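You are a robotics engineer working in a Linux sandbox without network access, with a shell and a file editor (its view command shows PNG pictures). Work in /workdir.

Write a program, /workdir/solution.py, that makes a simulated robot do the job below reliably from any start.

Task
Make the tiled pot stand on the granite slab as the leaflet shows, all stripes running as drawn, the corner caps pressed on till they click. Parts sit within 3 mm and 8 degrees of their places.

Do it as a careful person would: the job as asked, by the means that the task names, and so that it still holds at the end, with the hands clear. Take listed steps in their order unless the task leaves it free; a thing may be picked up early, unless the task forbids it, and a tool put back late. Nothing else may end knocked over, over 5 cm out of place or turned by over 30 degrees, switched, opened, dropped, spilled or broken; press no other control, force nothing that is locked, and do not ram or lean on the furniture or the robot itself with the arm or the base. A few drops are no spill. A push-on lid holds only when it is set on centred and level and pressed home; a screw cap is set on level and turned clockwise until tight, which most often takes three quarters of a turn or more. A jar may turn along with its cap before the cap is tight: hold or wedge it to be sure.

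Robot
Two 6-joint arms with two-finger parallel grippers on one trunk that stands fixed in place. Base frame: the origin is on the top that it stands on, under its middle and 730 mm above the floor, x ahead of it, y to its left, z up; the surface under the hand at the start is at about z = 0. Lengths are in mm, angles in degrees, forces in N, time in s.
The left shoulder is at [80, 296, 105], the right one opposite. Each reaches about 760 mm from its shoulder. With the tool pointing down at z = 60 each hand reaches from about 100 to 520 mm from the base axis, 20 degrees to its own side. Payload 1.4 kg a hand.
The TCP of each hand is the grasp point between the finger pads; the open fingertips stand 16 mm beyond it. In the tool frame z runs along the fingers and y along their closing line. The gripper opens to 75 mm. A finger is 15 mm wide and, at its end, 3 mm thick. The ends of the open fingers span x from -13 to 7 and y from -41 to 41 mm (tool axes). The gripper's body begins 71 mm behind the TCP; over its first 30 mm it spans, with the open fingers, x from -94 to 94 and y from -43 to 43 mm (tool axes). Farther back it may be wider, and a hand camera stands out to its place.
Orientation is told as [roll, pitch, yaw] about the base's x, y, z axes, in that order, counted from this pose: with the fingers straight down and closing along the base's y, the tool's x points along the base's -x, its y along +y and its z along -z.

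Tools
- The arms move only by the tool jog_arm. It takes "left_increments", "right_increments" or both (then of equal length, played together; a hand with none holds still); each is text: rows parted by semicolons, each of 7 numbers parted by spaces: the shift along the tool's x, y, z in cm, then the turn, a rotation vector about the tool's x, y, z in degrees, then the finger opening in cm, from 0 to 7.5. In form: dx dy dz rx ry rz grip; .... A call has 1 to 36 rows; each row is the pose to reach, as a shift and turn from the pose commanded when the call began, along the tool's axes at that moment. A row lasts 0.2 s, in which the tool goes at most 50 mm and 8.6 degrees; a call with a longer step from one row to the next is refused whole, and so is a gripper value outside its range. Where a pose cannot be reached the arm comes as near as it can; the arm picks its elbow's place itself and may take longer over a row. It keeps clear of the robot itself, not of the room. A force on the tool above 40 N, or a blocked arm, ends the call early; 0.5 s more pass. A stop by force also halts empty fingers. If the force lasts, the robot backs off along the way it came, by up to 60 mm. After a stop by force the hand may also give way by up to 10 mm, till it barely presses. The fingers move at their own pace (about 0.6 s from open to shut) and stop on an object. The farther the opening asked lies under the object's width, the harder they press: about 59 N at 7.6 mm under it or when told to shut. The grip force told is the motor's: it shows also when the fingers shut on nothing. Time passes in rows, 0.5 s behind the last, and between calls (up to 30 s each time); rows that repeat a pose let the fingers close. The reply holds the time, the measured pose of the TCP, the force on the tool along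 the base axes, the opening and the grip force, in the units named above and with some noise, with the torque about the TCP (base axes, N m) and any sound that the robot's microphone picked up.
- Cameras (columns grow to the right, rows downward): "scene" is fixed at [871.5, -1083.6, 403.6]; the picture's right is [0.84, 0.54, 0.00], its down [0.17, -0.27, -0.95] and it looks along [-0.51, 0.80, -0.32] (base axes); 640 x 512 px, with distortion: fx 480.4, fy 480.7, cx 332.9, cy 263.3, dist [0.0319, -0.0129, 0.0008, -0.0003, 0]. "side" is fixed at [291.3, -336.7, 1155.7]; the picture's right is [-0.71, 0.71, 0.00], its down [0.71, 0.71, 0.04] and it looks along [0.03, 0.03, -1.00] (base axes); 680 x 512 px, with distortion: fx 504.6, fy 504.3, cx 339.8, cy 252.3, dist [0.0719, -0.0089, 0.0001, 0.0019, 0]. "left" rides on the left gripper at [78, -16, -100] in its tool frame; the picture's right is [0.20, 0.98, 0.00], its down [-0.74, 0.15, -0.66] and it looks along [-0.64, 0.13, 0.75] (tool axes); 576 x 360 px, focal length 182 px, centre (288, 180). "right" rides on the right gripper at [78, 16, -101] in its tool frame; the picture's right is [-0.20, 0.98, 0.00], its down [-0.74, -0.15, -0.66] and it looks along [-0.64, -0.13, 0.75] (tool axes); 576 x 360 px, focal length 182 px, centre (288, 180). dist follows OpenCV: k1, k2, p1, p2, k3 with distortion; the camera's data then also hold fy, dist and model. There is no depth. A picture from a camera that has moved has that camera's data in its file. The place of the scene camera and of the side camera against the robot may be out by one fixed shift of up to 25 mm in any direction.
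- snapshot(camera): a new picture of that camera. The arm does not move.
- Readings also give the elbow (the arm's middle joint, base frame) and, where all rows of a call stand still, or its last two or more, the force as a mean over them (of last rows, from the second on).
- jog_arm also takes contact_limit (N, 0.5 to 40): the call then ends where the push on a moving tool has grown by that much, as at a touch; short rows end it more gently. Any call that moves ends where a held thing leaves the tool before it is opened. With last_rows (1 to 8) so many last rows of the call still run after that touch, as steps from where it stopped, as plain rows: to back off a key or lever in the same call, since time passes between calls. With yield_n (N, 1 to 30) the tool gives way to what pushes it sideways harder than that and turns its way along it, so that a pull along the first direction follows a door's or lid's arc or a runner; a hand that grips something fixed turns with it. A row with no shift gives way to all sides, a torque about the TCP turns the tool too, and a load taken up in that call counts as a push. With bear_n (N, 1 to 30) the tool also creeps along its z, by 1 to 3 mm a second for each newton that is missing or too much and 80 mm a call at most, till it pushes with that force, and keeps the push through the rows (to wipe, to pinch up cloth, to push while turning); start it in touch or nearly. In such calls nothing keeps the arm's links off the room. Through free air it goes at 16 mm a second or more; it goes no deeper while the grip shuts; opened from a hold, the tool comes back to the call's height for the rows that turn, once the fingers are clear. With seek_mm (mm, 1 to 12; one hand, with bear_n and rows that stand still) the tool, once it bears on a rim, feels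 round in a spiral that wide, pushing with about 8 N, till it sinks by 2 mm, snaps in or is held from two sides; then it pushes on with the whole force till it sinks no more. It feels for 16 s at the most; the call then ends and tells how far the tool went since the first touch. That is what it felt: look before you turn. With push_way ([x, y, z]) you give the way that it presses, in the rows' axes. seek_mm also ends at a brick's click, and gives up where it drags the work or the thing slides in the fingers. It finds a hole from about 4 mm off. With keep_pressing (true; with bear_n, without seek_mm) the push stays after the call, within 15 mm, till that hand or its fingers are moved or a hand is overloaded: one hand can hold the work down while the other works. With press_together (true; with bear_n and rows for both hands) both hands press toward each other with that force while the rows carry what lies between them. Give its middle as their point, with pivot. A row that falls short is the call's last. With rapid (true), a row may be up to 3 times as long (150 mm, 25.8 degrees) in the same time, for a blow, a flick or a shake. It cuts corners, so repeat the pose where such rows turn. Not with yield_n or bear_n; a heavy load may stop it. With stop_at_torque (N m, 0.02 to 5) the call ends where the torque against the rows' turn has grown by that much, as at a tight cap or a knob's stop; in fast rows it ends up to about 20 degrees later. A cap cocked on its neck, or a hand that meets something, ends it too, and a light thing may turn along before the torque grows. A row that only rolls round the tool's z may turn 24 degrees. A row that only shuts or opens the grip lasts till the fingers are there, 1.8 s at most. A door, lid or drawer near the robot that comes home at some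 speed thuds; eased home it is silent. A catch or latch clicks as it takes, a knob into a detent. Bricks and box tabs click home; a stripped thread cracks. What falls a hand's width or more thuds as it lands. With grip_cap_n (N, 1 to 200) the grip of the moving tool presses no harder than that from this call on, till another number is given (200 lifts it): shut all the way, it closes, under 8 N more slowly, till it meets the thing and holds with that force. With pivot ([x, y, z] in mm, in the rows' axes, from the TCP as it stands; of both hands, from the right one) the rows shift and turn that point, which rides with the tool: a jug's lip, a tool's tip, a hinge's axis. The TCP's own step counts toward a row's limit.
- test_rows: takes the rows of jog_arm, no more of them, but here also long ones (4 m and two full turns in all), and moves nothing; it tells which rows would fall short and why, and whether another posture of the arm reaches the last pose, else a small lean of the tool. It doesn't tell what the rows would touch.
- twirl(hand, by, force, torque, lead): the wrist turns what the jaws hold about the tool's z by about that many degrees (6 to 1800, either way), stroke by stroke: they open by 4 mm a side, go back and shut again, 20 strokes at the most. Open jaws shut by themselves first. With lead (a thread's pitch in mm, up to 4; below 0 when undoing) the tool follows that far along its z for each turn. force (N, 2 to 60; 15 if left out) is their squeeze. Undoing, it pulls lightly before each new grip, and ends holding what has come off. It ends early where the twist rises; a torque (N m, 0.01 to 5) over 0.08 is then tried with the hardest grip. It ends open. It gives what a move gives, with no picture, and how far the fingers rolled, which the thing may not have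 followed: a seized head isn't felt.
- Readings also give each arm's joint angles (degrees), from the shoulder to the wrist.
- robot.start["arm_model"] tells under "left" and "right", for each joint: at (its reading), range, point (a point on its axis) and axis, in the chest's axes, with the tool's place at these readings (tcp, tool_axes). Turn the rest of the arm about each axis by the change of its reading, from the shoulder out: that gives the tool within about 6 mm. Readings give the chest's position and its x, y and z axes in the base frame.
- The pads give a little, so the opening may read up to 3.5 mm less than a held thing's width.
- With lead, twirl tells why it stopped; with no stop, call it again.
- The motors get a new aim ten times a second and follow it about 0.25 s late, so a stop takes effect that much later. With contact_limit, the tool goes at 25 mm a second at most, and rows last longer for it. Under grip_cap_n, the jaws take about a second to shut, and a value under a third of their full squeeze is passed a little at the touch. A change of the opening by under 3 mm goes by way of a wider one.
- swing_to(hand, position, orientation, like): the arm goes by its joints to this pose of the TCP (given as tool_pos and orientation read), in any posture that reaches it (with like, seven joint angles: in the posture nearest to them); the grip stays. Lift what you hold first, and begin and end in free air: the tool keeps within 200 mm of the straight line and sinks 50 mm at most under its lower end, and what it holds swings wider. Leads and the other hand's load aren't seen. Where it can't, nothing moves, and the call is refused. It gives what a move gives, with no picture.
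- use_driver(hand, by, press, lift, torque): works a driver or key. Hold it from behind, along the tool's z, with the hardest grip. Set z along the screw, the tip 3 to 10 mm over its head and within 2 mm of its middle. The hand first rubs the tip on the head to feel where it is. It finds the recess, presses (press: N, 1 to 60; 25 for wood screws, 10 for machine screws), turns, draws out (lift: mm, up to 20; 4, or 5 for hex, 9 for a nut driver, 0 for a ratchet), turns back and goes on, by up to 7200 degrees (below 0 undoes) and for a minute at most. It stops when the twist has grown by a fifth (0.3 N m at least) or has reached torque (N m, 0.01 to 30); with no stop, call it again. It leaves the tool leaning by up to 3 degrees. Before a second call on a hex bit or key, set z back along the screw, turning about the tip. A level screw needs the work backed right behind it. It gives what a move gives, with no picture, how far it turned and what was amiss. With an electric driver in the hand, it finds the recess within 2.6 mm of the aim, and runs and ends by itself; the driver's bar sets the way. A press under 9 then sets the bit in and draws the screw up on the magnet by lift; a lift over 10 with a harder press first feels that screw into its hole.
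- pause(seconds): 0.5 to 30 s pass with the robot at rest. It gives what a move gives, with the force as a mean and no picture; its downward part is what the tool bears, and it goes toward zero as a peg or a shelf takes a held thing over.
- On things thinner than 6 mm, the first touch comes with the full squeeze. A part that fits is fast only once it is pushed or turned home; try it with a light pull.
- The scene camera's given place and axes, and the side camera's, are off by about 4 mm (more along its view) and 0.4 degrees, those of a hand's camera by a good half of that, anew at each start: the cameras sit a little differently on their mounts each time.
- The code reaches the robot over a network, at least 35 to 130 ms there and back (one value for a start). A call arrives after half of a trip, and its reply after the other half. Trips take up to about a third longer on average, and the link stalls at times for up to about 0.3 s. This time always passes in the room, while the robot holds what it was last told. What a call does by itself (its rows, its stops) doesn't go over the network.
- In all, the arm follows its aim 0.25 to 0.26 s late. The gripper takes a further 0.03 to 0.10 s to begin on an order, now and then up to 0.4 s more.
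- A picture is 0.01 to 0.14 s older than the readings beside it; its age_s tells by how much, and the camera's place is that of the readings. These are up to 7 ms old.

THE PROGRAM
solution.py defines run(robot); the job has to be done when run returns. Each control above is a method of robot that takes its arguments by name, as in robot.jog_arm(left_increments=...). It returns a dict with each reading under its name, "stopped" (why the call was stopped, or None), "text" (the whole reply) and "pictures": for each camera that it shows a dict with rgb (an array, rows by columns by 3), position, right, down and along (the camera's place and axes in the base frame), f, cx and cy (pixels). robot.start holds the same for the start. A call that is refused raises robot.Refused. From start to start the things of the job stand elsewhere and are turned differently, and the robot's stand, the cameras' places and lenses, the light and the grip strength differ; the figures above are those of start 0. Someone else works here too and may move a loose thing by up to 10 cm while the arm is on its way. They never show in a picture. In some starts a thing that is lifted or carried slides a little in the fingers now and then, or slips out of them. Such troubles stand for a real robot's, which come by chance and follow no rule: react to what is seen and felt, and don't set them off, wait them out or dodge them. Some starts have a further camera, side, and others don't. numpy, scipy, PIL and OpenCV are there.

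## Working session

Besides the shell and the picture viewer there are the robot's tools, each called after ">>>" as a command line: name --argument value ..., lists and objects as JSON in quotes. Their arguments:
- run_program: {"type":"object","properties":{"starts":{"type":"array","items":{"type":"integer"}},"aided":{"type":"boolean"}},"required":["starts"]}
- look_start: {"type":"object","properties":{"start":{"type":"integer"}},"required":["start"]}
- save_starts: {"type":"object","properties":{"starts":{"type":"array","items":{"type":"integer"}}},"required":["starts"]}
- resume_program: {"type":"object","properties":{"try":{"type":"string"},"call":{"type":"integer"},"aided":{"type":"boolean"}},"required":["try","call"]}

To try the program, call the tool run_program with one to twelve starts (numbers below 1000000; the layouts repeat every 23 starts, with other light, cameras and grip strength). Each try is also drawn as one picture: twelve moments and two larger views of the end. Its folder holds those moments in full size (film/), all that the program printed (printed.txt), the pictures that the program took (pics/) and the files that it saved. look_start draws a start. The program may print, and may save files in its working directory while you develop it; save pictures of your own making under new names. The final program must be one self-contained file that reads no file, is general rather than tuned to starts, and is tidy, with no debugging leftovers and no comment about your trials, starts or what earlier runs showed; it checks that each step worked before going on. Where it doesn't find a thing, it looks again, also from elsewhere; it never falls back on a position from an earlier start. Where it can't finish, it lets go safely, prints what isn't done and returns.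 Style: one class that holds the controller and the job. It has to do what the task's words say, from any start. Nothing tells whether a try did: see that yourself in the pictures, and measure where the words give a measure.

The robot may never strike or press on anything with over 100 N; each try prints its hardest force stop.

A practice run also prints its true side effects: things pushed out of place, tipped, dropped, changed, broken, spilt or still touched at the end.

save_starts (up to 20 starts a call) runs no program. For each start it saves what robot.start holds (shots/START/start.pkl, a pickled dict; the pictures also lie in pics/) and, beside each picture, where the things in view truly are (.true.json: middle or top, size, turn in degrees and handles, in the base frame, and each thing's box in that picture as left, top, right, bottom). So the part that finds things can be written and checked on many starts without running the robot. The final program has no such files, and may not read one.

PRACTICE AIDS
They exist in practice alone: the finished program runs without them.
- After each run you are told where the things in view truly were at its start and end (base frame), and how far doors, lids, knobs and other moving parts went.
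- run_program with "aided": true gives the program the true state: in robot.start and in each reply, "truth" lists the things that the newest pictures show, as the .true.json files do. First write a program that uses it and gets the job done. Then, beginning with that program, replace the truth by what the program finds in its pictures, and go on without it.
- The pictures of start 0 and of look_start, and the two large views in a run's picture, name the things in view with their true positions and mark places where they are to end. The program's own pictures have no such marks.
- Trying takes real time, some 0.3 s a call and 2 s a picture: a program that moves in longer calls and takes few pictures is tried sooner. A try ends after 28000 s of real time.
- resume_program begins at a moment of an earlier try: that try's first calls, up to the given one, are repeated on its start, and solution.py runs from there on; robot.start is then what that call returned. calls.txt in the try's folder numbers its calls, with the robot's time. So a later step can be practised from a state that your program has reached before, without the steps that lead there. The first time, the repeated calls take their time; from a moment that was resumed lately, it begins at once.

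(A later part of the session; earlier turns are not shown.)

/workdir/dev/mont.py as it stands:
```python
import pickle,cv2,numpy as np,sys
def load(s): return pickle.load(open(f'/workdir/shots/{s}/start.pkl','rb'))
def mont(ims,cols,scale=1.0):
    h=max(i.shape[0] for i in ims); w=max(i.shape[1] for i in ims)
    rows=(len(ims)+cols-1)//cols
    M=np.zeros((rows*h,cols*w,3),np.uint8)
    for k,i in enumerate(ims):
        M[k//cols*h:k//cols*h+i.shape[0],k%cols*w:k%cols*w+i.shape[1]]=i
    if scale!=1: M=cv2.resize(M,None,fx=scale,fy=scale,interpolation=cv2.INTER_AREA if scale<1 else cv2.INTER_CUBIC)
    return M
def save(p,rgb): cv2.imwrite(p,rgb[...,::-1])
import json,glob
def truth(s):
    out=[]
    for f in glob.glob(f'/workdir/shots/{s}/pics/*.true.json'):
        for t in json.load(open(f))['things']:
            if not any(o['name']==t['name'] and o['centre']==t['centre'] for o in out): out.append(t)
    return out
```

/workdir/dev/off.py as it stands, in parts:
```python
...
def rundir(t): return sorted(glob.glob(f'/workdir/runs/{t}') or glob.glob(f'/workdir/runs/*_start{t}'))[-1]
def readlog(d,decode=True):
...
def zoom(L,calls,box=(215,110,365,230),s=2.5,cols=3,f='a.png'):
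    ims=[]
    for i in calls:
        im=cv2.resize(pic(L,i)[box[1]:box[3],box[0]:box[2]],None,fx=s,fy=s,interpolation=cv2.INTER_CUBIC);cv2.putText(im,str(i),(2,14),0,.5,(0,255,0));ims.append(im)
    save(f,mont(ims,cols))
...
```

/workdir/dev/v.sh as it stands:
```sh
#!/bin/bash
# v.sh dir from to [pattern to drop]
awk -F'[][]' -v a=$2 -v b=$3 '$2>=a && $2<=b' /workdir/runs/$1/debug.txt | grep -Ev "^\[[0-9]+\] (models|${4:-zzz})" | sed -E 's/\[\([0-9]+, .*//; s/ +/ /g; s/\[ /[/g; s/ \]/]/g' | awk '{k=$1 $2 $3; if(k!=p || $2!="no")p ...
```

>>> run_program --starts '[2,4,6,9,13,16,1,21,8,3]'

```text
start 2: the program ran to its end; ended at 676 s after 291 calls; force stops 0; side effects: none; picture: runs/011_start2/film.png
truly, at the start (base frame, mm): granite slab middle [330.0, -50.0, 12.0], turned -90.0 degrees; brown centre tile middle [481.0, -42.0, 6.0], turned -148.0 degrees; grey striped tile middle [288.0, 199.0, 6.0], turned 100.0 degrees; grey striped tile middle [349.0, 121.0, 6.0], turned -79.0 degrees; grey striped tile middle [264.0, 394.0, 6.0], turned -91.0 degrees; grey striped tile middle [89.0, 80.0, 6.0], turned 72.0 degrees; cream striped tile middle [498.0, 237.0, 6.0], turned 23.0 degrees; cream striped tile middle [118.0, -23.0, 6.0], turned 122.0 degrees; cream striped tile middle [200.0, 137.0, 6.0], turned 163.0 degrees; cream striped tile middle [433.0, 141.0, 6.0], turned -109.0 degrees; walnut edge strip middle [170.0, -147.0, 6.0], turned -69.0 degrees; walnut edge strip middle [368.0, -253.0, 6.0], turned -21.0 degrees; walnut edge strip middle [140.0, -422.0, 6.0], turned -40.0 degrees; walnut edge strip middle [470.0, -392.0, 6.0], turned 60.0 degrees; brass corner cap middle [499.0, -220.0, 6.0], turned 114.0 degrees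; brass corner cap middle [475.0, -158.0, 6.0], turned -88.0 degrees
truly, at the end (base frame, mm): granite slab middle [330.0, -50.0, 12.0], turned -90.0 degrees; brown centre tile middle [481.0, -42.0, 6.0], turned -148.0 degrees; grey striped tile middle [288.0, 199.0, 6.0], turned 100.0 degrees; grey striped tile middle [349.0, 121.0, 6.0], turned -79.0 degrees; grey striped tile middle [264.0, 394.0, 6.0], turned -91.0 degrees; grey striped tile middle [89.0, 80.0, 6.0], turned 72.0 degrees; cream striped tile middle [498.0, 237.0, 6.0], turned 23.0 degrees; cream striped tile middle [118.0, -23.0, 6.0], turned 122.0 degrees; cream striped tile middle [200.0, 137.0, 6.0], turned 163.0 degrees; cream striped tile middle [433.0, 141.0, 6.0], turned -109.0 degrees; walnut edge strip middle [330.0, -139.0, 22.0], turned -180.0 degrees; walnut edge strip middle [331.0, 39.0, 22.0], turned 0.0 degrees; walnut edge strip middle [419.0, -50.0, 22.0], turned -90.0 degrees; walnut edge strip middle [255.0, -328.0, 6.0], turned 61.0 degrees; brass corner cap middle [420.0, 40.0, 23.0], turned 156.0 degrees; brass corner cap middle [419.0, -139.0, 23.0], turned -58.0 degrees
Stopped: one edge strip could not be found or put in its place
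Not done: 1 x edge strip not in place
Not done: 1 x centre tile not in place
Not done: 4 x grey tile not in place
Not done: 4 x cream tile not in place

start 4: the program ran to its end; ended at 1110 s after 540 calls; force stops 0; side effects: none; picture: runs/011_start4/film.png
truly, at the start (base frame, mm): granite slab middle [295.0, -52.0, 12.0], turned -1.0 degrees; brown centre tile middle [317.0, 137.0, 6.0], turned -49.0 degrees; grey striped tile middle [229.0, 205.0, 6.0], turned -29.0 degrees; grey striped tile middle [345.0, 359.0, 6.0], turned 161.0 degrees; grey striped tile middle [437.0, 270.0, 6.0], turned -11.0 degrees; grey striped tile middle [346.0, 274.0, 6.0], turned 138.0 degrees; cream striped tile middle [95.0, 80.0, 6.0], turned 48.0 degrees; cream striped tile middle [169.0, 320.0, 6.0], turned 138.0 degrees; cream striped tile middle [466.0, -50.0, 6.0], turned 4.0 degrees; cream striped tile middle [423.0, 152.0, 6.0], turned 134.0 degrees; walnut edge strip middle [323.0, -230.0, 6.0], turned 11.0 degrees; walnut edge strip middle [305.0, -330.0, 6.0], turned -180.0 degrees; walnut edge strip middle [306.0, -499.0, 6.0], turned -68.0 degrees; walnut edge strip middle [495.0, -367.0, 6.0], turned -37.0 degrees; brass corner cap middle [480.0, -158.0, 6.0], turned -139.0 degrees; brass corner cap middle [487.0, -207.0, 6.0], turned -36.0 degrees
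truly, at the end (base frame, mm): granite slab middle [295.0, -52.0, 12.0], turned -1.0 degrees; brown centre tile middle [295.0, -51.0, 22.0], turned -1.0 degrees; grey striped tile middle [296.0, 1.0, 22.0], turned -1.0 degrees; grey striped tile middle [347.0, -52.0, 22.0], turned 89.0 degrees; grey striped tile middle [294.0, -104.0, 22.0], turned 180.0 degrees; grey striped tile middle [244.0, -50.0, 22.0], turned 89.0 degrees; cream striped tile middle [346.0, -104.0, 22.0], turned -91.0 degrees; cream striped tile middle [244.0, 2.0, 22.0], turned 89.0 degrees; cream striped tile middle [242.0, -102.0, 22.0], turned -1.0 degrees; cream striped tile middle [348.0, 0.0, 22.0], turned 179.0 degrees; walnut edge strip middle [205.0, -50.0, 22.0], turned 89.0 degrees; walnut edge strip middle [293.0, -142.0, 22.0], turned 179.0 degrees; walnut edge strip middle [296.0, 38.0, 22.0], turned -1.0 degrees; walnut edge strip middle [384.0, -54.0, 22.0], turned 89.0 degrees; brass corner cap middle [207.0, 40.0, 23.0], turned 69.0 degrees; brass corner cap middle [386.0, 36.0, 22.0], turned 3.0 degrees
Not done: 1 x edge strip not in place
Not done: 2 x grey tile not in place

start 6: the program ran to its end; ended at 1506 s after 697 calls; force stops 0; side effects: none; picture: runs/011_start6/film.png
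truly, at the start (base frame, mm): granite slab middle [424.0, -164.0, 12.0], turned -43.0 degrees; brown centre tile middle [159.0, -6.0, 6.0], turned 30.0 degrees; grey striped tile middle [358.0, -377.0, 6.0], turned -8.0 degrees; grey striped tile middle [22.0, -138.0, 6.0], turned 14.0 degrees; grey striped tile middle [306.0, 22.0, 6.0], turned -155.0 degrees; grey striped tile middle [261.0, 217.0, 6.0], turned 139.0 degrees; cream striped tile middle [103.0, -83.0, 6.0], turned -153.0 degrees; cream striped tile middle [492.0, -22.0, 6.0], turned 137.0 degrees; cream striped tile middle [214.0, 92.0, 6.0], turned 71.0 degrees; cream striped tile middle [140.0, -166.0, 6.0], turned -84.0 degrees; walnut edge strip middle [545.0, -238.0, 6.0], turned 50.0 degrees; walnut edge strip middle [399.0, -552.0, 6.0], turned 69.0 degrees; walnut edge strip middle [584.0, -300.0, 6.0], turned 54.0 degrees; walnut edge strip middle [622.0, -466.0, 6.0], turned 86.0 degrees; brass corner cap middle [650.0, -206.0, 6.0], turned -43.0 degrees; brass corner cap middle [484.0, -413.0, 6.0], turned -88.0 degrees
truly, at the end (base frame, mm): granite slab middle [425.0, -164.0, 12.0], turned -43.0 degrees; brown centre tile middle [424.0, -164.0, 22.0], turned -43.0 degrees; grey striped tile middle [389.0, -202.0, 22.0], turned 137.0 degrees; grey striped tile middle [462.0, -199.0, 22.0], turned -133.0 degrees; grey striped tile middle [386.0, -129.0, 22.0], turned 47.0 degrees; grey striped tile middle [461.0, -126.0, 22.0], turned 137.0 degrees; cream striped tile middle [427.0, -238.0, 22.0], turned -133.0 degrees; cream striped tile middle [498.0, -161.0, 22.0], turned 137.0 degrees; cream striped tile middle [421.0, -90.0, 22.0], turned 47.0 degrees; cream striped tile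 middle [351.0, -167.0, 22.0], turned -43.0 degrees; walnut edge strip middle [359.0, -103.0, 22.0], turned 48.0 degrees; walnut edge strip middle [363.0, -230.0, 22.0], turned 137.0 degrees; walnut edge strip middle [490.0, -225.0, 22.0], turned 47.0 degrees; walnut edge strip middle [486.0, -98.0, 22.0], turned 137.0 degrees; brass corner cap middle [420.0, -37.0, 22.0], turned -33.0 degrees; brass corner cap middle [298.0, -169.0, 22.0], turned -31.0 degrees
^^^^^^^^^^^^^^^^^^^^^^^^^^^^^^^^^^
  File "solution.py", line 984, in travel
    return path is not None and self.follow(arm, path)
                                ~~~~~~~~~~~^^^^^^^^^^^
  File "solution.py", line 969, in follow
    played = self.play(arm, paced(arm.side, path, 36, 7.5))
  File "solution.py", line 910, in play
    reply = self.read(self.robot.jog_arm(**{arm.name + "_increments": text}, **options))
                      ~~~~~~~~~~~~~~~~~~^^^^^^^^^^^^^^^^^^^^^^^^^^^^^^^^^^^^^^^^^^^^^^^
  File "solution.py", line 1870, in f
    if r.get('clock', 0) > LIMIT: raise TimeoutError('dev limit')
                                  ^^^^^^^^^^^^^^^^^^^^^^^^^^^^^^^
TimeoutError: dev limit

start 9: the program ran to its end; ended at 304 s after 132 calls; force stops 0; side effects: none; picture: runs/011_start9/film.png
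truly, at the start (base frame, mm): granite slab middle [325.0, -41.0, 12.0], turned -91.0 degrees; brown centre tile middle [105.0, 20.0, 6.0], turned -61.0 degrees; grey striped tile middle [328.0, -216.0, 6.0], turned -159.0 degrees; grey striped tile middle [280.0, 282.0, 6.0], turned 14.0 degrees; grey striped tile middle [325.0, 394.0, 6.0], turned -49.0 degrees; grey striped tile middle [246.0, 128.0, 6.0], turned 67.0 degrees; cream striped tile middle [140.0, 192.0, 6.0], turned -160.0 degrees; cream striped tile middle [430.0, 239.0, 6.0], turned -122.0 degrees; cream striped tile middle [489.0, -20.0, 6.0], turned -170.0 degrees; cream striped tile middle [392.0, 139.0, 6.0], turned 24.0 degrees; walnut edge strip middle [119.0, -141.0, 6.0], turned 130.0 degrees; walnut edge strip middle [223.0, -367.0, 6.0], turned 49.0 degrees; walnut edge strip middle [459.0, -283.0, 6.0], turned -112.0 degrees; walnut edge strip middle [444.0, -453.0, 6.0], turned -15.0 degrees; brass corner cap middle [244.0, -263.0, 6.0], turned -132.0 degrees; brass corner cap middle [131.0, -295.0, 6.0], turned 98.0 degrees
truly, at the end (base frame, mm): granite slab middle [325.0, -41.0, 12.0], turned -91.0 degrees; brown centre tile middle [105.0, 20.0, 6.0], turned -61.0 degrees; grey striped tile middle [328.0, -216.0, 6.0], turned -159.0 degrees; grey striped tile middle [280.0, 282.0, 6.0], turned 14.0 degrees; grey striped tile middle [325.0, 394.0, 6.0], turned -49.0 degrees; grey striped tile middle [246.0, 128.0, 6.0], turned 67.0 degrees; cream striped tile middle [140.0, 192.0, 6.0], turned -160.0 degrees; cream striped tile middle [430.0, 239.0, 6.0], turned -122.0 degrees; cream striped tile middle [489.0, -20.0, 6.0], turned -170.0 degrees; cream striped tile middle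 [392.0, 139.0, 6.0], turned 24.0 degrees; walnut edge strip middle [119.0, -141.0, 6.0], turned 130.0 degrees; walnut edge strip middle [223.0, -367.0, 6.0], turned 49.0 degrees; walnut edge strip middle [459.0, -283.0, 6.0], turned -112.0 degrees; walnut edge strip middle [444.0, -453.0, 6.0], turned -15.0 degrees; brass corner cap middle [234.0, -129.0, 23.0], turned -153.0 degrees; brass corner cap middle [131.0, -295.0, 6.0], turned 98.0 degrees
Stopped: one corner cap could not be found or put in its place
Not done: 1 x corner cap not in place
Not done: 4 x edge strip not in place
Not done: 1 x centre tile not in place
Not done: 4 x grey tile not in place
Not done: 4 x cream tile not in place

start 13: the program ran to its end; ended at 1179 s after 542 calls; force stops 0; side effects: none; picture: runs/011_start13/film.png
truly, at the start (base frame, mm): granite slab middle [330.0, -150.0, 12.0], turned -90.0 degrees; brown centre tile middle [301.0, 173.0, 6.0], turned 90.0 degrees; grey striped tile middle [134.0, 191.0, 6.0], turned 103.0 degrees; grey striped tile middle [492.0, -105.0, 6.0], turned -164.0 degrees; grey striped tile middle [218.0, 106.0, 6.0], turned 139.0 degrees; grey striped tile middle [126.0, -27.0, 6.0], turned -48.0 degrees; cream striped tile middle [424.0, 281.0, 6.0], turned 32.0 degrees; cream striped tile middle [398.0, 104.0, 6.0], turned -28.0 degrees; cream striped tile middle [171.0, -132.0, 6.0], turned -52.0 degrees; cream striped tile middle [405.0, 15.0, 6.0], turned -19.0 degrees; walnut edge strip middle [426.0, -302.0, 6.0], turned -173.0 degrees; walnut edge strip middle [257.0, -380.0, 6.0], turned -155.0 degrees; walnut edge strip middle [203.0, -516.0, 6.0], turned -171.0 degrees; walnut edge strip middle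 [461.0, -512.0, 6.0], turned -91.0 degrees; brass corner cap middle [139.0, -325.0, 6.0], turned -93.0 degrees; brass corner cap middle [183.0, -231.0, 6.0], turned 23.0 degrees
truly, at the end (base frame, mm): granite slab middle [330.0, -150.0, 12.0], turned -90.0 degrees; brown centre tile middle [330.0, -150.0, 22.0], turned 0.0 degrees; grey striped tile middle [382.0, -150.0, 22.0], turned 90.0 degrees; grey striped tile middle [330.0, -97.0, 22.0], turned 180.0 degrees; grey striped tile middle [330.0, -201.0, 22.0], turned 180.0 degrees; grey striped tile middle [278.0, -150.0, 22.0], turned -90.0 degrees; cream striped tile middle [382.0, -98.0, 22.0], turned 0.0 degrees; cream striped tile middle [382.0, -202.0, 22.0], turned -90.0 degrees; cream striped tile middle [278.0, -202.0, 22.0], turned -180.0 degrees; cream striped tile middle [278.0, -98.0, 22.0], turned -90.0 degrees; walnut edge strip middle [330.0, -239.0, 22.0], turned 180.0 degrees; walnut edge strip middle [240.0, -149.0, 22.0], turned -90.0 degrees; walnut edge strip middle [419.0, -150.0, 22.0], turned -90.0 degrees; walnut edge strip middle [330.0, -60.0, 22.0], turned 0.0 degrees; brass corner cap middle [420.0, -240.0, 23.0], turned 75.0 degrees; brass corner cap middle [240.0, -239.0, 23.0], turned -56.0 degrees
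Stopped: one grey tile could not be found or put in its place
Not done: 1 x grey tile not in place

start 16: the program ran to its end; ended at 1107 s after 375 calls; force stops 0; side effects: none; picture: runs/011_start16/film.png
truly, at the start (base frame, mm): granite slab middle [410.0, -226.0, 12.0], turned -45.0 degrees; brown centre tile middle [172.0, -227.0, 6.0], turned 151.0 degrees; grey striped tile middle [171.0, 42.0, 6.0], turned -42.0 degrees; grey striped tile middle [135.0, -115.0, 6.0], turned 70.0 degrees; grey striped tile middle [34.0, -167.0, 6.0], turned -61.0 degrees; grey striped tile middle [249.0, -26.0, 6.0], turned 59.0 degrees; cream striped tile middle [339.0, 96.0, 6.0], turned -34.0 degrees; cream striped tile middle [258.0, 148.0, 6.0], turned -17.0 degrees; cream striped tile middle [247.0, -139.0, 6.0], turned 60.0 degrees; cream striped tile middle [200.0, -341.0, 6.0], turned -46.0 degrees; walnut edge strip middle [514.0, -397.0, 6.0], turned 60.0 degrees; walnut edge strip middle [746.0, -386.0, 6.0], turned -144.0 degrees; walnut edge strip middle [594.0, -532.0, 6.0], turned -31.0 degrees; walnut edge strip middle [512.0, -305.0, 6.0], turned -137.0 degrees; brass corner cap middle [487.0, -585.0, 6.0], turned 36.0 degrees; brass corner cap middle [334.0, -355.0, 6.0], turned -160.0 degrees
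truly, at the end (base frame, mm): granite slab middle [410.0, -226.0, 12.0], turned -45.0 degrees; brown centre tile middle [172.0, -227.0, 6.0], turned 151.0 degrees; grey striped tile middle [171.0, 42.0, 6.0], turned -42.0 degrees; grey striped tile middle [135.0, -115.0, 6.0], turned 70.0 degrees; grey striped tile middle [34.0, -167.0, 6.0], turned -61.0 degrees; grey striped tile middle [249.0, -26.0, 6.0], turned 59.0 degrees; cream striped tile middle [339.0, 96.0, 6.0], turned -34.0 degrees; cream striped tile middle [258.0, 148.0, 6.0], turned -17.0 degrees; cream striped tile middle [247.0, -139.0, 6.0], turned 60.0 degrees; cream striped tile middle [200.0, -341.0, 6.0], turned -46.0 degrees; walnut edge strip middle [347.0, -162.0, 22.0], turned -135.0 degrees; walnut edge strip middle [745.0, -386.0, 6.0], turned -144.0 degrees; walnut edge strip middle [473.0, -290.0, 22.0], turned 46.0 degrees; walnut edge strip middle [347.0, -290.0, 22.0], turned 135.0 degrees; brass corner cap middle [537.0, -226.0, 22.0], turned 90.0 degrees; brass corner cap middle [410.0, -353.0, 23.0], turned 40.0 degrees
Stopped: one edge strip could not be found or put in its place
Not done: 1 x edge strip not in place
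Not done: 1 x centre tile not in place
Not done: 4 x grey tile not in place
Not done: 4 x cream tile not in place

start 1: the program ran to its end; ended at 370 s after 161 calls; force stops 0; side effects: none; picture: runs/011_start1/film.png
truly, at the start (base frame, mm): granite slab middle [418.0, 169.0, 12.0], turned -136.0 degrees; brown centre tile middle [378.0, 534.0, 6.0], turned -33.0 degrees; grey striped tile middle [273.0, 285.0, 6.0], turned 146.0 degrees; grey striped tile middle [629.0, 156.0, 6.0], turned -107.0 degrees; grey striped tile middle [419.0, 441.0, 6.0], turned -151.0 degrees; grey striped tile middle [577.0, 220.0, 6.0], turned -50.0 degrees; cream striped tile middle [616.0, 400.0, 6.0], turned 22.0 degrees; cream striped tile middle [517.0, 299.0, 6.0], turned -124.0 degrees; cream striped tile middle [714.0, 190.0, 6.0], turned -140.0 degrees; cream striped tile middle [682.0, 465.0, 6.0], turned -150.0 degrees; walnut edge strip middle [263.0, 29.0, 6.0], turned -40.0 degrees; walnut edge strip middle [344.0, -99.0, 6.0], turned -158.0 degrees; walnut edge strip middle [206.0, -37.0, 6.0], turned 172.0 degrees; walnut edge strip middle [124.0, -151.0, 6.0], turned -39.0 degrees; brass corner cap middle [325.0, 350.0, 6.0], turned 171.0 degrees; brass corner cap middle [252.0, 117.0, 6.0], turned 73.0 degrees
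truly, at the end (base frame, mm): granite slab middle [418.0, 169.0, 12.0], turned -136.0 degrees; brown centre tile middle [378.0, 534.0, 6.0], turned -33.0 degrees; grey striped tile middle [273.0, 285.0, 6.0], turned 146.0 degrees; grey striped tile middle [629.0, 156.0, 6.0], turned -107.0 degrees; grey striped tile middle [419.0, 441.0, 6.0], turned -151.0 degrees; grey striped tile middle [577.0, 220.0, 6.0], turned -50.0 degrees; cream striped tile middle [616.0, 400.0, 6.0], turned 22.0 degrees; cream striped tile middle [517.0, 299.0, 6.0], turned -124.0 degrees; cream striped tile middle [714.0, 190.0, 6.0], turned -140.0 degrees; cream striped tile middle [682.0, 465.0, 6.0], turned -150.0 degrees; walnut edge strip middle [263.0, 29.0, 6.0], turned -40.0 degrees; walnut edge strip middle [344.0, -99.0, 6.0], turned -158.0 degrees; walnut edge strip middle [206.0, -37.0, 6.0], turned 172.0 degrees; walnut edge strip middle [124.0, -151.0, 6.0], turned -39.0 degrees; brass corner cap middle [420.0, 295.0, 23.0], turned 136.0 degrees; brass corner cap middle [416.0, 42.0, 22.0], turned 97.0 degrees
Stopped: one corner cap could not be found or put in its place
Not done: 1 x corner cap not in place
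Not done: 4 x edge strip not in place
Not done: 1 x centre tile not in place
Not done: 4 x grey tile not in place
Not done: 4 x cream tile not in place

start 21: the program ran to its end; ended at 909 s after 394 calls; force stops 0; side effects: none; picture: runs/011_start21/film.png
truly, at the start (base frame, mm): granite slab middle [331.0, 47.0, 12.0], turned -91.0 degrees; brown centre tile middle [300.0, 288.0, 6.0], turned -158.0 degrees; grey striped tile middle [482.0, 416.0, 6.0], turned -164.0 degrees; grey striped tile middle [412.0, 287.0, 6.0], turned -176.0 degrees; grey striped tile middle [377.0, 372.0, 6.0], turned 27.0 degrees; grey striped tile middle [148.0, 342.0, 6.0], turned 82.0 degrees; cream striped tile middle [567.0, 318.0, 6.0], turned 93.0 degrees; cream striped tile middle [248.0, 496.0, 6.0], turned -68.0 degrees; cream striped tile middle [230.0, 380.0, 6.0], turned -5.0 degrees; cream striped tile middle [372.0, 206.0, 6.0], turned -83.0 degrees; walnut edge strip middle [472.0, 39.0, 6.0], turned -87.0 degrees; walnut edge strip middle [373.0, -203.0, 6.0], turned -16.0 degrees; walnut edge strip middle [329.0, -406.0, 6.0], turned -136.0 degrees; walnut edge strip middle [434.0, -283.0, 6.0], turned -12.0 degrees; brass corner cap middle [142.0, -134.0, 6.0], turned -143.0 degrees; brass corner cap middle [385.0, -102.0, 6.0], turned 17.0 degrees
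truly, at the end (base frame, mm): granite slab middle [333.0, 42.0, 12.0], turned -90.0 degrees; brown centre tile middle [332.0, 42.0, 22.0], turned 89.0 degrees; grey striped tile middle [332.0, -10.0, 22.0], turned -1.0 degrees; grey striped tile middle [333.0, 94.0, 22.0], turned 179.0 degrees; grey striped tile middle [280.0, 42.0, 22.0], turned 89.0 degrees; grey striped tile middle [126.0, 478.0, 6.0], turned -91.0 degrees; cream striped tile middle [567.0, 318.0, 6.0], turned 93.0 degrees; cream striped tile middle [248.0, 496.0, 6.0], turned -68.0 degrees; cream striped tile middle [223.0, 373.0, 6.0], turned -5.0 degrees; cream striped tile middle [372.0, 206.0, 6.0], turned -83.0 degrees; walnut edge strip middle [243.0, 43.0, 22.0], turned -91.0 degrees; walnut edge strip middle [423.0, 41.0, 22.0], turned 90.0 degrees; walnut edge strip middle [332.0, -48.0, 22.0], turned 180.0 degrees; walnut edge strip middle [334.0, 132.0, 22.0], turned 0.0 degrees; brass corner cap middle [243.0, -47.0, 23.0], turned 116.0 degrees; brass corner cap middle [423.0, 130.0, 23.0], turned 59.0 degrees
Stopped: one grey tile could not be found or put in its place
Not done: 1 x grey tile not in place
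Not done: 4 x cream tile not in place

start 8: the program ran to its end; ended at 1102 s after 543 calls; force stops 0; side effects: none; picture: runs/011_start8/film.png
truly, at the start (base frame, mm): granite slab middle [403.0, 154.0, 12.0], turned -133.0 degrees; brown centre tile middle [553.0, 86.0, 6.0], turned 6.0 degrees; grey striped tile middle [340.0, 392.0, 6.0], turned -48.0 degrees; grey striped tile middle [419.0, 511.0, 6.0], turned -16.0 degrees; grey striped tile middle [511.0, 450.0, 6.0], turned 62.0 degrees; grey striped tile middle [522.0, 335.0, 6.0], turned 12.0 degrees; cream striped tile middle [663.0, 401.0, 6.0], turned 121.0 degrees; cream striped tile middle [223.0, 255.0, 6.0], turned 72.0 degrees; cream striped tile middle [326.0, 22.0, 6.0], turned 144.0 degrees; cream striped tile middle [556.0, 253.0, 6.0], turned -23.0 degrees; walnut edge strip middle [182.0, 145.0, 6.0], turned -47.0 degrees; walnut edge strip middle [261.0, -15.0, 6.0], turned 137.0 degrees; walnut edge strip middle [310.0, -171.0, 6.0], turned -33.0 degrees; walnut edge strip middle [174.0, -158.0, 6.0], turned -63.0 degrees; brass corner cap middle [119.0, -3.0, 6.0], turned -54.0 degrees; brass corner cap middle [107.0, 73.0, 6.0], turned -98.0 degrees
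truly, at the end (base frame, mm): granite slab middle [366.0, 200.0, 12.0], turned -134.0 degrees; brown centre tile middle [366.0, 199.0, 22.0], turned -44.0 degrees; grey striped tile middle [329.0, 235.0, 22.0], turned -134.0 degrees; grey striped tile middle [330.0, 162.0, 22.0], turned -44.0 degrees; grey striped tile middle [402.0, 237.0, 22.0], turned 136.0 degrees; grey striped tile middle [404.0, 163.0, 22.0], turned -134.0 degrees; cream striped tile middle [440.0, 201.0, 22.0], turned 137.0 degrees; cream striped tile middle [365.0, 273.0, 22.0], turned 46.0 degrees; cream striped tile middle [293.0, 198.0, 22.0], turned 136.0 degrees; cream striped tile middle [368.0, 126.0, 22.0], turned 46.0 degrees; walnut edge strip middle [305.0, 134.0, 22.0], turned -44.0 degrees; walnut edge strip middle [428.0, 264.0, 22.0], turned 137.0 degrees; walnut edge strip middle [301.0, 261.0, 22.0], turned 47.0 degrees; walnut edge strip middle [431.0, 137.0, 22.0], turned 46.0 degrees; brass corner cap middle [370.0, 73.0, 22.0], turned 74.0 degrees; brass corner cap middle [240.0, 196.0, 23.0], turned -81.0 degrees
Not done: 2 x grey tile not in place

start 3: the program ran to its end; ended at 474 s after 227 calls; force stops 0; side effects: none; picture: runs/011_start3/film.png
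truly, at the start (base frame, mm): granite slab middle [465.0, -181.0, 12.0], turned -132.0 degrees; brown centre tile middle [379.0, 165.0, 6.0], turned 15.0 degrees; grey striped tile middle [274.0, 58.0, 6.0], turned 35.0 degrees; grey striped tile middle [269.0, -72.0, 6.0], turned 37.0 degrees; grey striped tile middle [157.0, -12.0, 6.0], turned 25.0 degrees; grey striped tile middle [298.0, 268.0, 6.0], turned -23.0 degrees; cream striped tile middle [355.0, -46.0, 6.0], turned -87.0 degrees; cream striped tile middle [185.0, 249.0, 6.0], turned 39.0 degrees; cream striped tile middle [119.0, -194.0, 6.0], turned 68.0 degrees; cream striped tile middle [300.0, -249.0, 6.0], turned -118.0 degrees; walnut edge strip middle [408.0, -394.0, 6.0], turned -73.0 degrees; walnut edge strip middle [542.0, -327.0, 6.0], turned 33.0 degrees; walnut edge strip middle [640.0, -324.0, 6.0], turned 41.0 degrees; walnut edge strip middle [700.0, -357.0, 6.0], turned -153.0 degrees; brass corner cap middle [551.0, -409.0, 6.0], turned 22.0 degrees; brass corner cap middle [741.0, -416.0, 6.0], turned -165.0 degrees
truly, at the end (base frame, mm): granite slab middle [465.0, -181.0, 12.0], turned -132.0 degrees; brown centre tile middle [379.0, 165.0, 6.0], turned 15.0 degrees; grey striped tile middle [274.0, 58.0, 6.0], turned 35.0 degrees; grey striped tile middle [269.0, -72.0, 6.0], turned 37.0 degrees; grey striped tile middle [157.0, -12.0, 6.0], turned 25.0 degrees; grey striped tile middle [298.0, 268.0, 6.0], turned -23.0 degrees; cream striped tile middle [355.0, -46.0, 6.0], turned -87.0 degrees; cream striped tile middle [185.0, 249.0, 6.0], turned 39.0 degrees; cream striped tile middle [119.0, -194.0, 6.0], turned 68.0 degrees; cream striped tile middle [300.0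, -249.0, 6.0], turned -118.0 degrees; walnut edge strip middle [406.0, -247.0, 22.0], turned -42.0 degrees; walnut edge strip middle [399.0, -120.0, 22.0], turned 48.0 degrees; walnut edge strip middle [533.0, -240.0, 22.0], turned 49.0 degrees; walnut edge strip middle [700.0, -357.0, 6.0], turned -153.0 degrees; brass corner cap middle [339.0, -188.0, 23.0], turned 59.0 degrees; brass corner cap middle [592.0, -174.0, 22.0], turned -129.0 degrees
Stopped: one edge strip could not be found or put in its place
Not done: 1 x edge strip not in place
Not done: 1 x centre tile not in place
Not done: 4 x grey tile not in place
Not done: 4 x cream tile not in place
```

```bash
cd /workdir/dev; for s in 2 4 6 9 13 16 1 21 8 3; do tail -1 ../runs/011_start$s/debug.txt; done; echo ---9; ./v.sh 011_start9 85 200 'descend|slab \[|held|opened|closed|MISS' | cut -c1-140| head -50; echo ---1;  ./v.sh 011_start1 100 200 'descend|slab \[|held|opened|closed|MISS' | cut -c1-140 | head -50
```

```text
[291] cpu 138.42 rss 543
[540] cpu 169.92 rss 586
[697] cpu 152.98 rss 493
[132] cpu 87.46 rss 508
[542] cpu 210.38 rss 594
[375] cpu 294.42 rss 534
[161] cpu 73.86 rss 535
[394] cpu 145.24 rss 547
[543] cpu 128.24 rss 578
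[227] cpu 88.11 rss 470
---9
[85] part cap [0.17 -0.18 1.37 -1.49 1.36 -0.02] z 17.37 0.74 1.00
[86] heard snap 2
[86] pressed [-0.8 0.3 9.6] [-0.35 1.24 2.26] [-1.22 -0.41 -2.26] (0, 0, 0)
[87] choose cap right [457.35 -163.19] tilt 12.00 3.84
[89] part cap [1.43 -0.61 -0.51 -0.05 -0.07 0.] z -1.13 1.00 1.00
[91] part cap [0.11 2.05 -0.53 -0.04 0.02 0.] z -1.66 1.00 1.00
[91] pick miss [-0.9 -1.08 2.26] [0.8 -0.8 0.1]
[93] part cap [-0.55 0.11 0.4 0.02 -0.01 0.] z -1.26 1.00 1.00
[93] pick miss [0.54 0.41 -0.28] [-0.2 -0.8 0.5]
[102] heard snap 3
[104] JUDGE cap [0.64 0.06 -0.11 0.04 0.12 -0.] 1.00 1.00 True
[104] choose cap left [129. -293.19] tilt 40.00 61.01
[106] stopped left None ["left hand out of reach, approached as far as the arm can:row 31 (row 31: the arm would meet the robot's body; shor
[106] follow short [-1.4 -3.14 3.99 -1.39 0.79 -1.56]
[106] choose cap left [129. -293.19] tilt 40.00 85.01
[108] stopped left None ['left hand out of reach, approached as far as the arm can:row 2 (row 2: the arm would meet the other arm; short by 
[108] follow short [-1.09 -2.99 3.86 -1.63 0.79 -1.11]
[108] choose cap left [129. -293.19] tilt 40.00 110.01
[110] stopped left None ['left hand out of reach, approached as far as the arm can:row 2 (row 2: the arm would meet the other arm; short by 
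[110] follow short [-1.03 -2.8 3.43 -1.37 0.8 -0.99]
[110] choose cap left [129. -293.19] tilt 40.00 135.01
[112] stopped left None ['left hand out of reach, approached as far as the arm can:row 2 (row 2: the arm would meet the other arm; short by 
[112] follow short [-1.04 -2.74 3.11 -1.16 0.8 -1.05]
[112] choose cap left [129. -293.19] tilt 40.00 160.01
[114] stopped left None ['left hand out of reach, approached as far as the arm can:row 2 (row 2: the arm would meet the other arm; short by 
[114] follow short [-1.03 -2.92 3.27 -1.35 0.76 -0.98]
[114] choose cap left [129. -293.19] tilt 40.00 185.01
[116] stopped left None ['left hand out of reach, approached as far as the arm can:row 2 (row 2: the arm would meet the other arm; short by 
[116] follow short [-0.99 -2.82 3.32 -1.32 0.82 -0.99]
[116] choose cap left [129. -293.19] tilt 40.00 210.01
[118] stopped left None ['left hand out of reach, approached as far as the arm can:row 2 (row 2: the arm would meet the other arm; short by 
[118] follow short [-0.97 -2.89 3.49 -1.44 0.83 -0.97]
[118] choose cap left [129. -293.19] tilt 40.00 235.01
[120] stopped left None ['left hand out of reach, approached as far as the arm can:row 2 (row 2: the arm would meet the other arm; short by 
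[120] follow short [-0.97 -2.94 3.59 -1.49 0.83 -0.97]
[120] choose cap left [129. -293.19] tilt 40.00 260.01
[122] stopped left None ['left hand out of reach, approached as far as the arm can:row 2 (row 2: the arm would meet the other arm; short by 
[122] follow short [-0.97 -2.82 3.54 -1.45 0.79 -1.04]
[122] choose cap left [129. -293.19] tilt 40.00 285.01
[124] stopped left None ['left hand out of reach, approached as far as the arm can:row 2 (row 2: the arm would meet the other arm; short by 
[124] follow short [-0.94 -3.03 4.7 -2.01 0.79 -1.02]
[124] choose cap left [129. -293.19] tilt 40.00 310.01
[126] stopped left None ['left hand out of reach, approached as far as the arm can:row 2 (row 2: the arm would meet the other arm; short by 
[126] follow short [-0.91 -2.81 4.55 -1.94 0.75 -1.]
[126] choose cap left [129. -293.19] tilt 40.00 335.01
[128] stopped left None ['left hand out of reach, approached as far as the arm can:row 2 (row 2: the arm would meet the other arm; short by 
[128] follow short [-0.86 -3.18 5.56 -2.47 0.84 -0.88]
[128] choose cap left [129. -293.19] tilt 40.00 360.01
[130] stopped left None ['left hand out of reach, approached as far as the arm can:row 2 (row 2: the arm would meet the other arm; short by 
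[130] follow short [-0.86 -2.64 4.11 -1.55 0.72 -0.96]
---1
[104] JUDGE cap [0.04 0.18 0.55 -0.15 0.19 -0.] 0.82 1.00 True
[106] part cap [0.36 -0.44 4.34 7.98 -5.75 -0.02] z 20.34 0.75 1.00
[107] heard snap 3
[107] pressed [0.5 0.6 8.9] [0.28 -0.98 6.31] [0.81 -0.61 -6.31] (0, 0, 0)
[108] choose cap left [221.57 -249.28] tilt 31.00 6.73
[109] stopped left None ['left hand out of reach, approached as far as the arm can:row 19 (row 19: the arm would meet the other arm; short b
[109] follow short [-5.23 -2.35 2.91 3.51 1.08 7.24]
[109] choose cap left [221.57 -249.28] tilt 31.00 6.81
[111] stopped left None ['left hand out of reach, approached as far as the arm can:row 5 (row 5: the arm would meet the other arm; short by 
[111] follow short [-3.53 -2.32 2.59 2.67 9.33 12.93]
[111] choose cap left [221.57 -249.28] tilt 31.00 7.06
[113] stopped left None ['left hand out of reach, approached as far as the arm can:row 10 (row 10: the arm would meet the other arm; short b
[113] follow short [-0.14 -17.41 30.8 -14.05 -0.49 -0.58]
[113] choose cap left [221.57 -249.28] tilt 31.00 7.17
[114] refused swing_to it found no way there; nothing moved
[115] stopped left None ['left hand out of reach, approached as far as the arm can:row 5 (row 5: the arm would meet the other arm; short by 
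[115] follow short [3.69 -14.22 25.3 -11.32 21.52 36.53]
[115] choose cap left [221.57 -249.28] tilt 31.00 31.73
[117] stopped left None ['left hand out of reach, approached as far as the arm can:row 1 (row 1: the arm would meet the other arm; short by 
[117] follow short [-0.21 -6.31 9.73 0.86 -0.13 -2.03]
[117] choose cap left [221.57 -249.28] tilt 31.00 31.81
[119] stopped left None ['left hand out of reach, approached as far as the arm can:row 2 (row 2: the arm would meet the other arm; short by 
[119] follow short [1.36 -6.71 10.47 0.35 9.84 14.3]
[119] choose cap left [221.57 -249.28] tilt 31.00 32.06
[121] stopped left None ['left hand out of reach, approached as far as the arm can:row 2 (row 2: the arm would meet the other arm; short by 
[121] follow short [-2.31 -11.62 19.81 -6.71 -11.43 -21.91]
[121] choose cap left [221.57 -249.28] tilt 31.00 32.17
[123] stopped left None ['left hand out of reach, approached as far as the arm can:row 3 (row 3: the arm would meet the other arm; short by 
[123] follow short [2.45 -12.46 20.99 -6.82 17.44 28.27]
[123] choose cap right [221.57 -249.28] tilt 0.00 52.04
[127] part cap [0.44 0.03 -0.23 -0.01 0.08 0.] z -0.98 0.98 1.00
[129] part cap [-0.06 -0.6 1.42 0.08 0. 0.] z 0.44 1.00 1.00
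[129] pick miss [-0.96 0.41 -2.62] [0.6 0.1 -0.2]
[131] part cap [0.22 -0.06 -0.22 -0. 0.07 0.] z 0.22 0.96 1.00
[131] pick miss [-0.52 0.01 -0.45] [0.1 -0.4 0.9]
[133] spot [150. -90.]
[138] choose cap left [150.24 -90.97] tilt 12.00 5.42
[138] no route right [55.71 -2.63 120.08 62.97 89.55 56.4] [-105. -10. 105. 84. 90. 0.]
[141] part cap [-1.62 -2.77 -0.67 0.04 -0.01 -0.] z -0.67 0.96 1.00
[143] part cap [0.35 0.09 -0.25 0.06 -0. 0.] z -0.92 0.98 1.00
[143] pick miss [0.02 -0.64 0.84] [0.1 -0.6 0.1]
[149] slab sought None
[160] Traceback (most recent call last):
[161] cpu 73.86 rss 535
```

```bash
cd /workdir/dev; echo ---1;  ./v.sh 011_start1 138 200 'descend|opened|closed' | cut -c1-140 | head -30; grep -A30 Traceback ../runs/011_start1/debug.txt | tail -4; echo ---2; ./v.sh 011_start2 150 300 'descend|slab \[|held|opened|closed|part |pick miss' | cut -c1-120 | head -70
```

```text
---1
[138] choose cap left [150.24 -90.97] tilt 12.00 5.42
[138] no route right [55.71 -2.63 120.08 62.97 89.55 56.4] [-105. -10. 105. 84. 90. 0.]
[141] part cap [-1.62 -2.77 -0.67 0.04 -0.01 -0.] z -0.67 0.96 1.00
[143] part cap [0.35 0.09 -0.25 0.06 -0. 0.] z -0.92 0.98 1.00
[143] pick miss [0.02 -0.64 0.84] [0.1 -0.6 0.1]
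[147] held [-0.13 -0.06 -0.01 0. 0.68 -0.] 0.79 [-0.4 -0.25 -1.33 0.03 5.08 -0.01] 1.00 1.00
[147] slab [2.48 -2.14 0.06 0.48 -0.17 0.29] 128 1.00 
[147] MISS cap 0 [-4.61 2.31 37.08 3.81 -0.47 -1.11] [1.1 -0.8 0.4]
[149] held [-0.01 0.02 0.1 0.03 0.5 -0.04] 0.92 [1.94 -0.29 -3.11 0.05 -1.52 -0.03] 0.83 1.00
[149] slab [-0.38 0.74 0.81 0.71 -0.09 -0.18] 85 0.65 
[149] slab sought None
[152] slab [-2.07 1.36 1.16 -0.07 -0.18 -0.4] 432 1.00 
[154] held [0.34 -0.05 -0.77 0.02 -0.19 -0.03] 0.96 [1.48 -0.22 -2.53 0.04 -0.63 -0.03] 0.96 1.00
[154] slab [0.27 -0.1 -0.78 0.48 -0.05 0.51] 115 1.00 
[154] MISS cap 0 [-0.03 0.65 38.18 -1.2 -0.47 -1.17] [-2.6 0.2 -0.2]
[156] held [0.03 -0.03 -0.23 0.01 -0.08 -0.01] 1.00 [0.33 -0.06 -0.69 0.02 -0.03 -0.01] 1.00 1.00
[156] slab [-1.04 -0.8 0.15 0.06 -0.09 -0.34] 124 1.00 
[156] MISS cap 1 [1. 0.2 11.8 0.04 0.13 0.49] [0.1 -0.6 0.7]
[158] held [0.17 0.07 -0.29 0.03 0.48 -0.03] 1.00 [0.41 -0.03 -0.84 0.06 1.08 -0.03] 1.00 1.00
[158] slab [0.13 0.07 -0.25 -0.14 0.15 -0.06] 128 1.00 
[158] MISS cap 2 [0.24 0.11 0.82 0.38 -0.62 0.13] [1.6 -0.4 7.1]
[160] Traceback (most recent call last):
[161] cpu 73.86 rss 535
    raise LookupError(f"one {NAMES[kind]} could not be found or put in its place")
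LookupError: one corner cap could not be found or put in its place

[161] cpu 73.86 rss 535
---2
[150] MISS strip 1 [0.89 -0.37 12.4 0.12 0.07 0.19] [0. 0.6 -0.1]
[152] MISS strip 2 [6.29 -1.91 8.12 0.06 -2.99 -0.75] [0.8 0.1 2.7]
[154] MISS strip 3 [-5.89 0.26 11.48 -0.85 2.32 1.18] [1.2 0.3 13.5]
[156] MISS strip 4 [1.97 -0.97 5.01 -0.14 -0.87 -0.08] [1.4 0.9 6.5]
[157] stopped right None []
[158] MISS strip 5 [2.13 -0.99 4.24 -0.34 -1.6 -0.07] [-2.1 -1.4 6.1]
[161] JUDGE strip [-0.28 0.62 0.37 0.05 -0.01 0.2] 0.87 0.74 True
[161] choose strip right [123.79 -423.35] tilt 12.00 4.84
[172] MISS strip 0 [24.91 -3.24 35.65 0.21 1.01 -3.21] [0.2 -2.4 -0.8]
[174] MISS strip 0 [24.47 -3.44 35.85 0.17 1.59 -2.91] [-0.1 -0.8 0.8]
[176] MISS strip 0 [25.05 -3.56 36.14 0.17 1.46 -2.9] [-0.9 -0.6 -1.2]
[176] spot [240. -330.]
[181] choose strip right [240.47 -330.4] tilt 12.00 3.32
[189] MISS strip 0 [-0.13 0.74 32.92 -0.05 -0.29 0.26] [-2.4 -1.3 -0.1]
[191] MISS strip 1 [1.45 0.4 13.59 -0.35 0.02 0.48] [0. 0.3 -0.5]
[193] MISS strip 2 [-0.19 0.36 2.72 -0.28 -0.12 0.03] [2. 0.6 7.1]
[196] JUDGE strip [-0.03 -0.04 0.29 -0.03 -0.04 -0.12] 0.92 0.77 True
[198] search strip right 6.49 10
[198] choose strip right [456.79 -395.2] tilt 0.00 9.34
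[208] MISS strip 0 [-1.49 -3.38 29.07 0.74 1.36 0.08] [1.8 2.1 0.2]
[210] MISS strip 1 [-3.26 2.5 16.36 0.27 3.23 -0.74] [-0.8 -0.1 1.1]
[212] MISS strip 2 [1.29 0.61 13.28 -0.19 -0.35 0.33] [-0.3 0.7 15.1]
[214] MISS strip 3 [0.79 0.09 11.6 -0.09 0.22 0.12] [0.2 1.1 15.]
[214] spot [240. -330.]
[222] JUDGE strip [-3.94 0.41 1.09 -0.11 -0.19 0.04] 0.57 0.13 False
[222] JUDGE strip [-16.03 13.39 28.51 4.81 -2.91 1.48] 0.54 0.18 False
[227] search strip right 51.63 12
[229] search strip right 4.25 12
[232] search strip right 4.03 13
[235] search strip left 3.49 13
[237] search strip left 3.25 13
[239] search strip left 2.72 13
[242] search strip right 1.30 13
[244] search strip right 1.22 13
[246] search strip right 0.96 13
[249] search strip right 0.76 13
[252] search strip left 0.67 13
[254] search strip left 0.56 15
[254] choose strip left [270.57 34.6] tilt 12.00 -88.81
[258] choose strip right [239.88 -330.95] tilt 0.00 11.06
[270] slab sought None
[270] MISS strip 0 [-31.87 -0.21 35.31 0.09 -1.05 0.52] [-1.4 -2.3 -0.5]
[272] slab sought None
[272] MISS strip 0 [-32.07 -0.1 35.01 0.15 -1.02 0.51] [0.2 -1.4 0.2]
[274] slab sought None
[274] MISS strip 0 [-31.86 -0.1 34.58 0.18 -0.94 0.48] [0.7 0.3 0.8]
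[274] spot [240. -330.]
[279] choose strip right [240.47 -329.62] tilt 0.00 14.56
[285] Traceback (most recent call last):
[285] spot [240. -330.]
[291] cpu 138.42 rss 543
```

```bash
cd /workdir/dev; ./v.sh 011_start2 146 158 'descend|opened|closed' | cut -c1-130; ./v.sh 011_start2 162 172 'descend|opened|closed' | cut -c1-130; ./v.sh 011_start2 199 214 'descend|opened|closed' | cut -c1-130;./v.sh 011_start2 259 270 'descend|opened|closed' | cut -c1-130; python3 -c "
from off import *
L=readlog(rundir('011_start2'),False);zoom(L,[152,154,165,172,208,212,214,222,270],(88,0,488,300),.95)"
```

```text
[148] held [-0.24 -0.03 -0.61 0.01 -0.18 0.19] 1.00 [-0.08 0.27 -1.68 -0.04 -0.8 0.01] 1.00 0.99
[148] slab [0.24 0.19 0.3 0.03 -0.03 -0.] 415 0.93 
[148] MISS strip 0 [2.27 -0.27 34.43 -0.6 0.13 0.2] [-0.8 -1.5 -2.]
[150] held [-0.2 0.04 -0.68 0.02 -0.05 0.16] 0.96 [0. 0.32 -1.75 -0.03 -0.51 0.03] 1.00 0.99
[150] slab [0.15 0.14 -0.05 0.02 -0.05 -0.02] 382 0.92 
[150] MISS strip 1 [0.89 -0.37 12.4 0.12 0.07 0.19] [0. 0.6 -0.1]
[152] held [-0.3 -0.74 -1.07 0.06 0.13 -0.13] 0.77 [3.1 1.27 -8.16 0.3 3.43 0.96] 0.94 0.92
[152] slab [-0.13 0.23 -0.47 -0.01 0.03 0.06] 349 0.92 
[152] MISS strip 2 [6.29 -1.91 8.12 0.06 -2.99 -0.75] [0.8 0.1 2.7]
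[154] held [-1.68 0.33 1.7 -0.14 -0.82 -0.52] 0.76 [-3.51 -0.59 5.21 -0.35 -2.22 -0.92] 0.93 0.99
[154] slab [-0.51 0.12 -1.05 0. 0.02 0.01] 349 0.93 
[154] MISS strip 3 [-5.89 0.26 11.48 -0.85 2.32 1.18] [1.2 0.3 13.5]
[156] held [0.83 -0.35 -1.74 0.14 0.83 0.24] 0.87 [2.29 0.22 -3.99 0.23 2.88 0.91] 0.87 0.90
[156] slab [0.48 -0.28 0.88 -0.02 -0.05 -0.03] 344 0.92 
[156] MISS strip 4 [1.97 -0.97 5.01 -0.14 -0.87 -0.08] [1.4 0.9 6.5]
[157] stopped right None []
[158] held [1. -0.45 -1.33 0.14 1.48 0.35] 0.90 [2.7 0.35 -4.93 0.24 3.13 1.11] 0.89 0.89
[158] slab [1.2 -1.13 -0.6 0.04 0.05 -0.24] 341 0.92 
[158] MISS strip 5 [2.13 -0.99 4.24 -0.34 -1.6 -0.07] [-2.1 -1.4 6.1]
[164] part strip [-0.8 -1.11 -0.46 0.01 0.61 0.14] z -0.65 0.98 1.00
[166] part strip [-0.74 0.07 -0. 0.06 0.12 0.46] z -0.64 0.84 1.00
[166] pick miss [1.51 -1. -1.2] [-0.3 -0.9 0.6]
[168] part strip [0.04 0.22 0.22 0.08 -0.04 -0.07] z -0.42 0.96 0.99
[168] pick miss [0.54 -0.48 0.68] [-0.5 -0.4 0.4]
[172] held [25.6 2.25 1.14 -0.13 -0.15 2.37] 0.39 [28.96 1.78 4.71 -0.14 -8.32 1.04] 0.48 0.29
[172] slab [-1.37 0.41 0.7 -0.14 0.13 0.26] 420 0.94 
[172] MISS strip 0 [24.91 -3.24 35.65 0.21 1.01 -3.21] [0.2 -2.4 -0.8]
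[200] part strip [-1.19 0.78 1.58 -0.24 -0.16 -0.09] z 0.14 0.95 1.00
[202] part strip [1.72 0.46 -0.12 0.25 0.05 0.32] z 0.02 0.88 1.00
[202] pick miss [-0.84 0.28 1.47] [0.1 -0.1 0.1]
[204] part strip [-0.29 0.08 0.21 -0.02 0.06 -0.01] z 0.23 0.91 1.00
[204] pick miss [0. -0.17 0.32] [-0.7 0.4 0.]
[208] held [-0.08 -0.04 -0.84 0.02 0.46 0.13] 0.96 [0.45 0.49 -2.87 -0. 1.48 0.37] 0.96 0.45
[208] slab [-0.75 0.5 1.08 0.09 -0.11 0.1] 466 0.83 
[208] MISS strip 0 [-1.49 -3.38 29.07 0.74 1.36 0.08] [1.8 2.1 0.2]
[210] held [-0.2 -0.32 -0.72 0.02 0.44 -0.03] 0.83 [1.03 0.66 -4.67 0.03 3.62 0.82] 0.98 0.64
[210] slab [0.24 0.37 -1.46 0.02 -0.12 0.1] 437 0.86 
[210] MISS strip 1 [-3.26 2.5 16.36 0.27 3.23 -0.74] [-0.8 -0.1 1.1]
[212] held [-0.74 0.03 0.53 -0.06 -0.44 -0.22] 1.00 [-0.96 -0.02 0.87 -0.1 -1.2 -0.43] 1.00 0.78
[212] slab [-0.32 -0.01 -0.97 -0. 0.02 0.04] 451 0.90 
[212] MISS strip 2 [1.29 0.61 13.28 -0.19 -0.35 0.33] [-0.3 0.7 15.1]
[214] held [-1.09 0.02 0.25 -0.05 -0.19 -0.43] 0.98 [-1.22 -0.03 0.46 -0.09 -0.59 -0.54] 0.98 0.72
[214] slab [-0.01 0.19 0.19 0.01 -0. -0.01] 450 0.89 
[214] MISS strip 3 [0.79 0.09 11.6 -0.09 0.22 0.12] [0.2 1.1 15.]
[214] spot [240. -330.]
[262] part strip [3.1 -0.28 -1.04 -0.54 -0.48 1.03] z -1.04 1.00 1.00
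[264] part strip [-0.44 0.19 0.58 0.12 0.1 -0.17] z -0.46 0.84 1.00
[264] pick miss [-0.25 0.31 -1.26] [-0.3 -0.3 1.2]
[266] part strip [0.18 0.19 -0.09 0.18 -0.03 0.11] z -0.55 0.83 1.00
[266] pick miss [-0.48 1.3 0.38] [0.4 -0.7 0.2]
[270] held [31.45 -0.01 -0.46 0. -0.59 -0.22] 0.52 [31.19 0.63 -2.81 0.07 2.47 0.67] 0.57 0.61
[270] slab [-1.08 -0.2 -0.65 0.08 -0.11 0.02] 519 0.88 
[270] slab sought None
[270] MISS strip 0 [-31.87 -0.21 35.31 0.09 -1.05 0.52] [-1.4 -2.3 -0.5]Traceback (most recent call last):
  File "<string>", line 3, in <module>
    L=readlog(rundir('011_start2'),False);zoom(L,[152,154,165,172,208,212,214,222,270],(88,0,488,300),.95)
                                          ~~~~^^^^^^^^^^^^^^^^^^^^^^^^^^^^^^^^^^^^^^^^^^^^^^^^^^^^^^^^^^^^
  File "/workdir/dev/off.py", line 50, in zoom
    im=cv2.resize(pic(L,i)[box[1]:box[3],box[0]:box[2]],None,fx=s,fy=s,interpolation=cv2.INTER_CUBIC);cv2.putText(im,str(i),(2,14),0,.5,(0,255,0));ims.append(im)
                  ~~~^^^^^
  File "/workdir/dev/off.py", line 46, in pic
    p=list(L[i][2]['pictures'].values())[0]['rgb'];return p if p.ndim==3 else cv2.imdecode(p,1)
      ~~~~~~~~~~~~~~~~~~~~~~~~~~~~~~~~~~^^^
IndexError: list index out of range
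```

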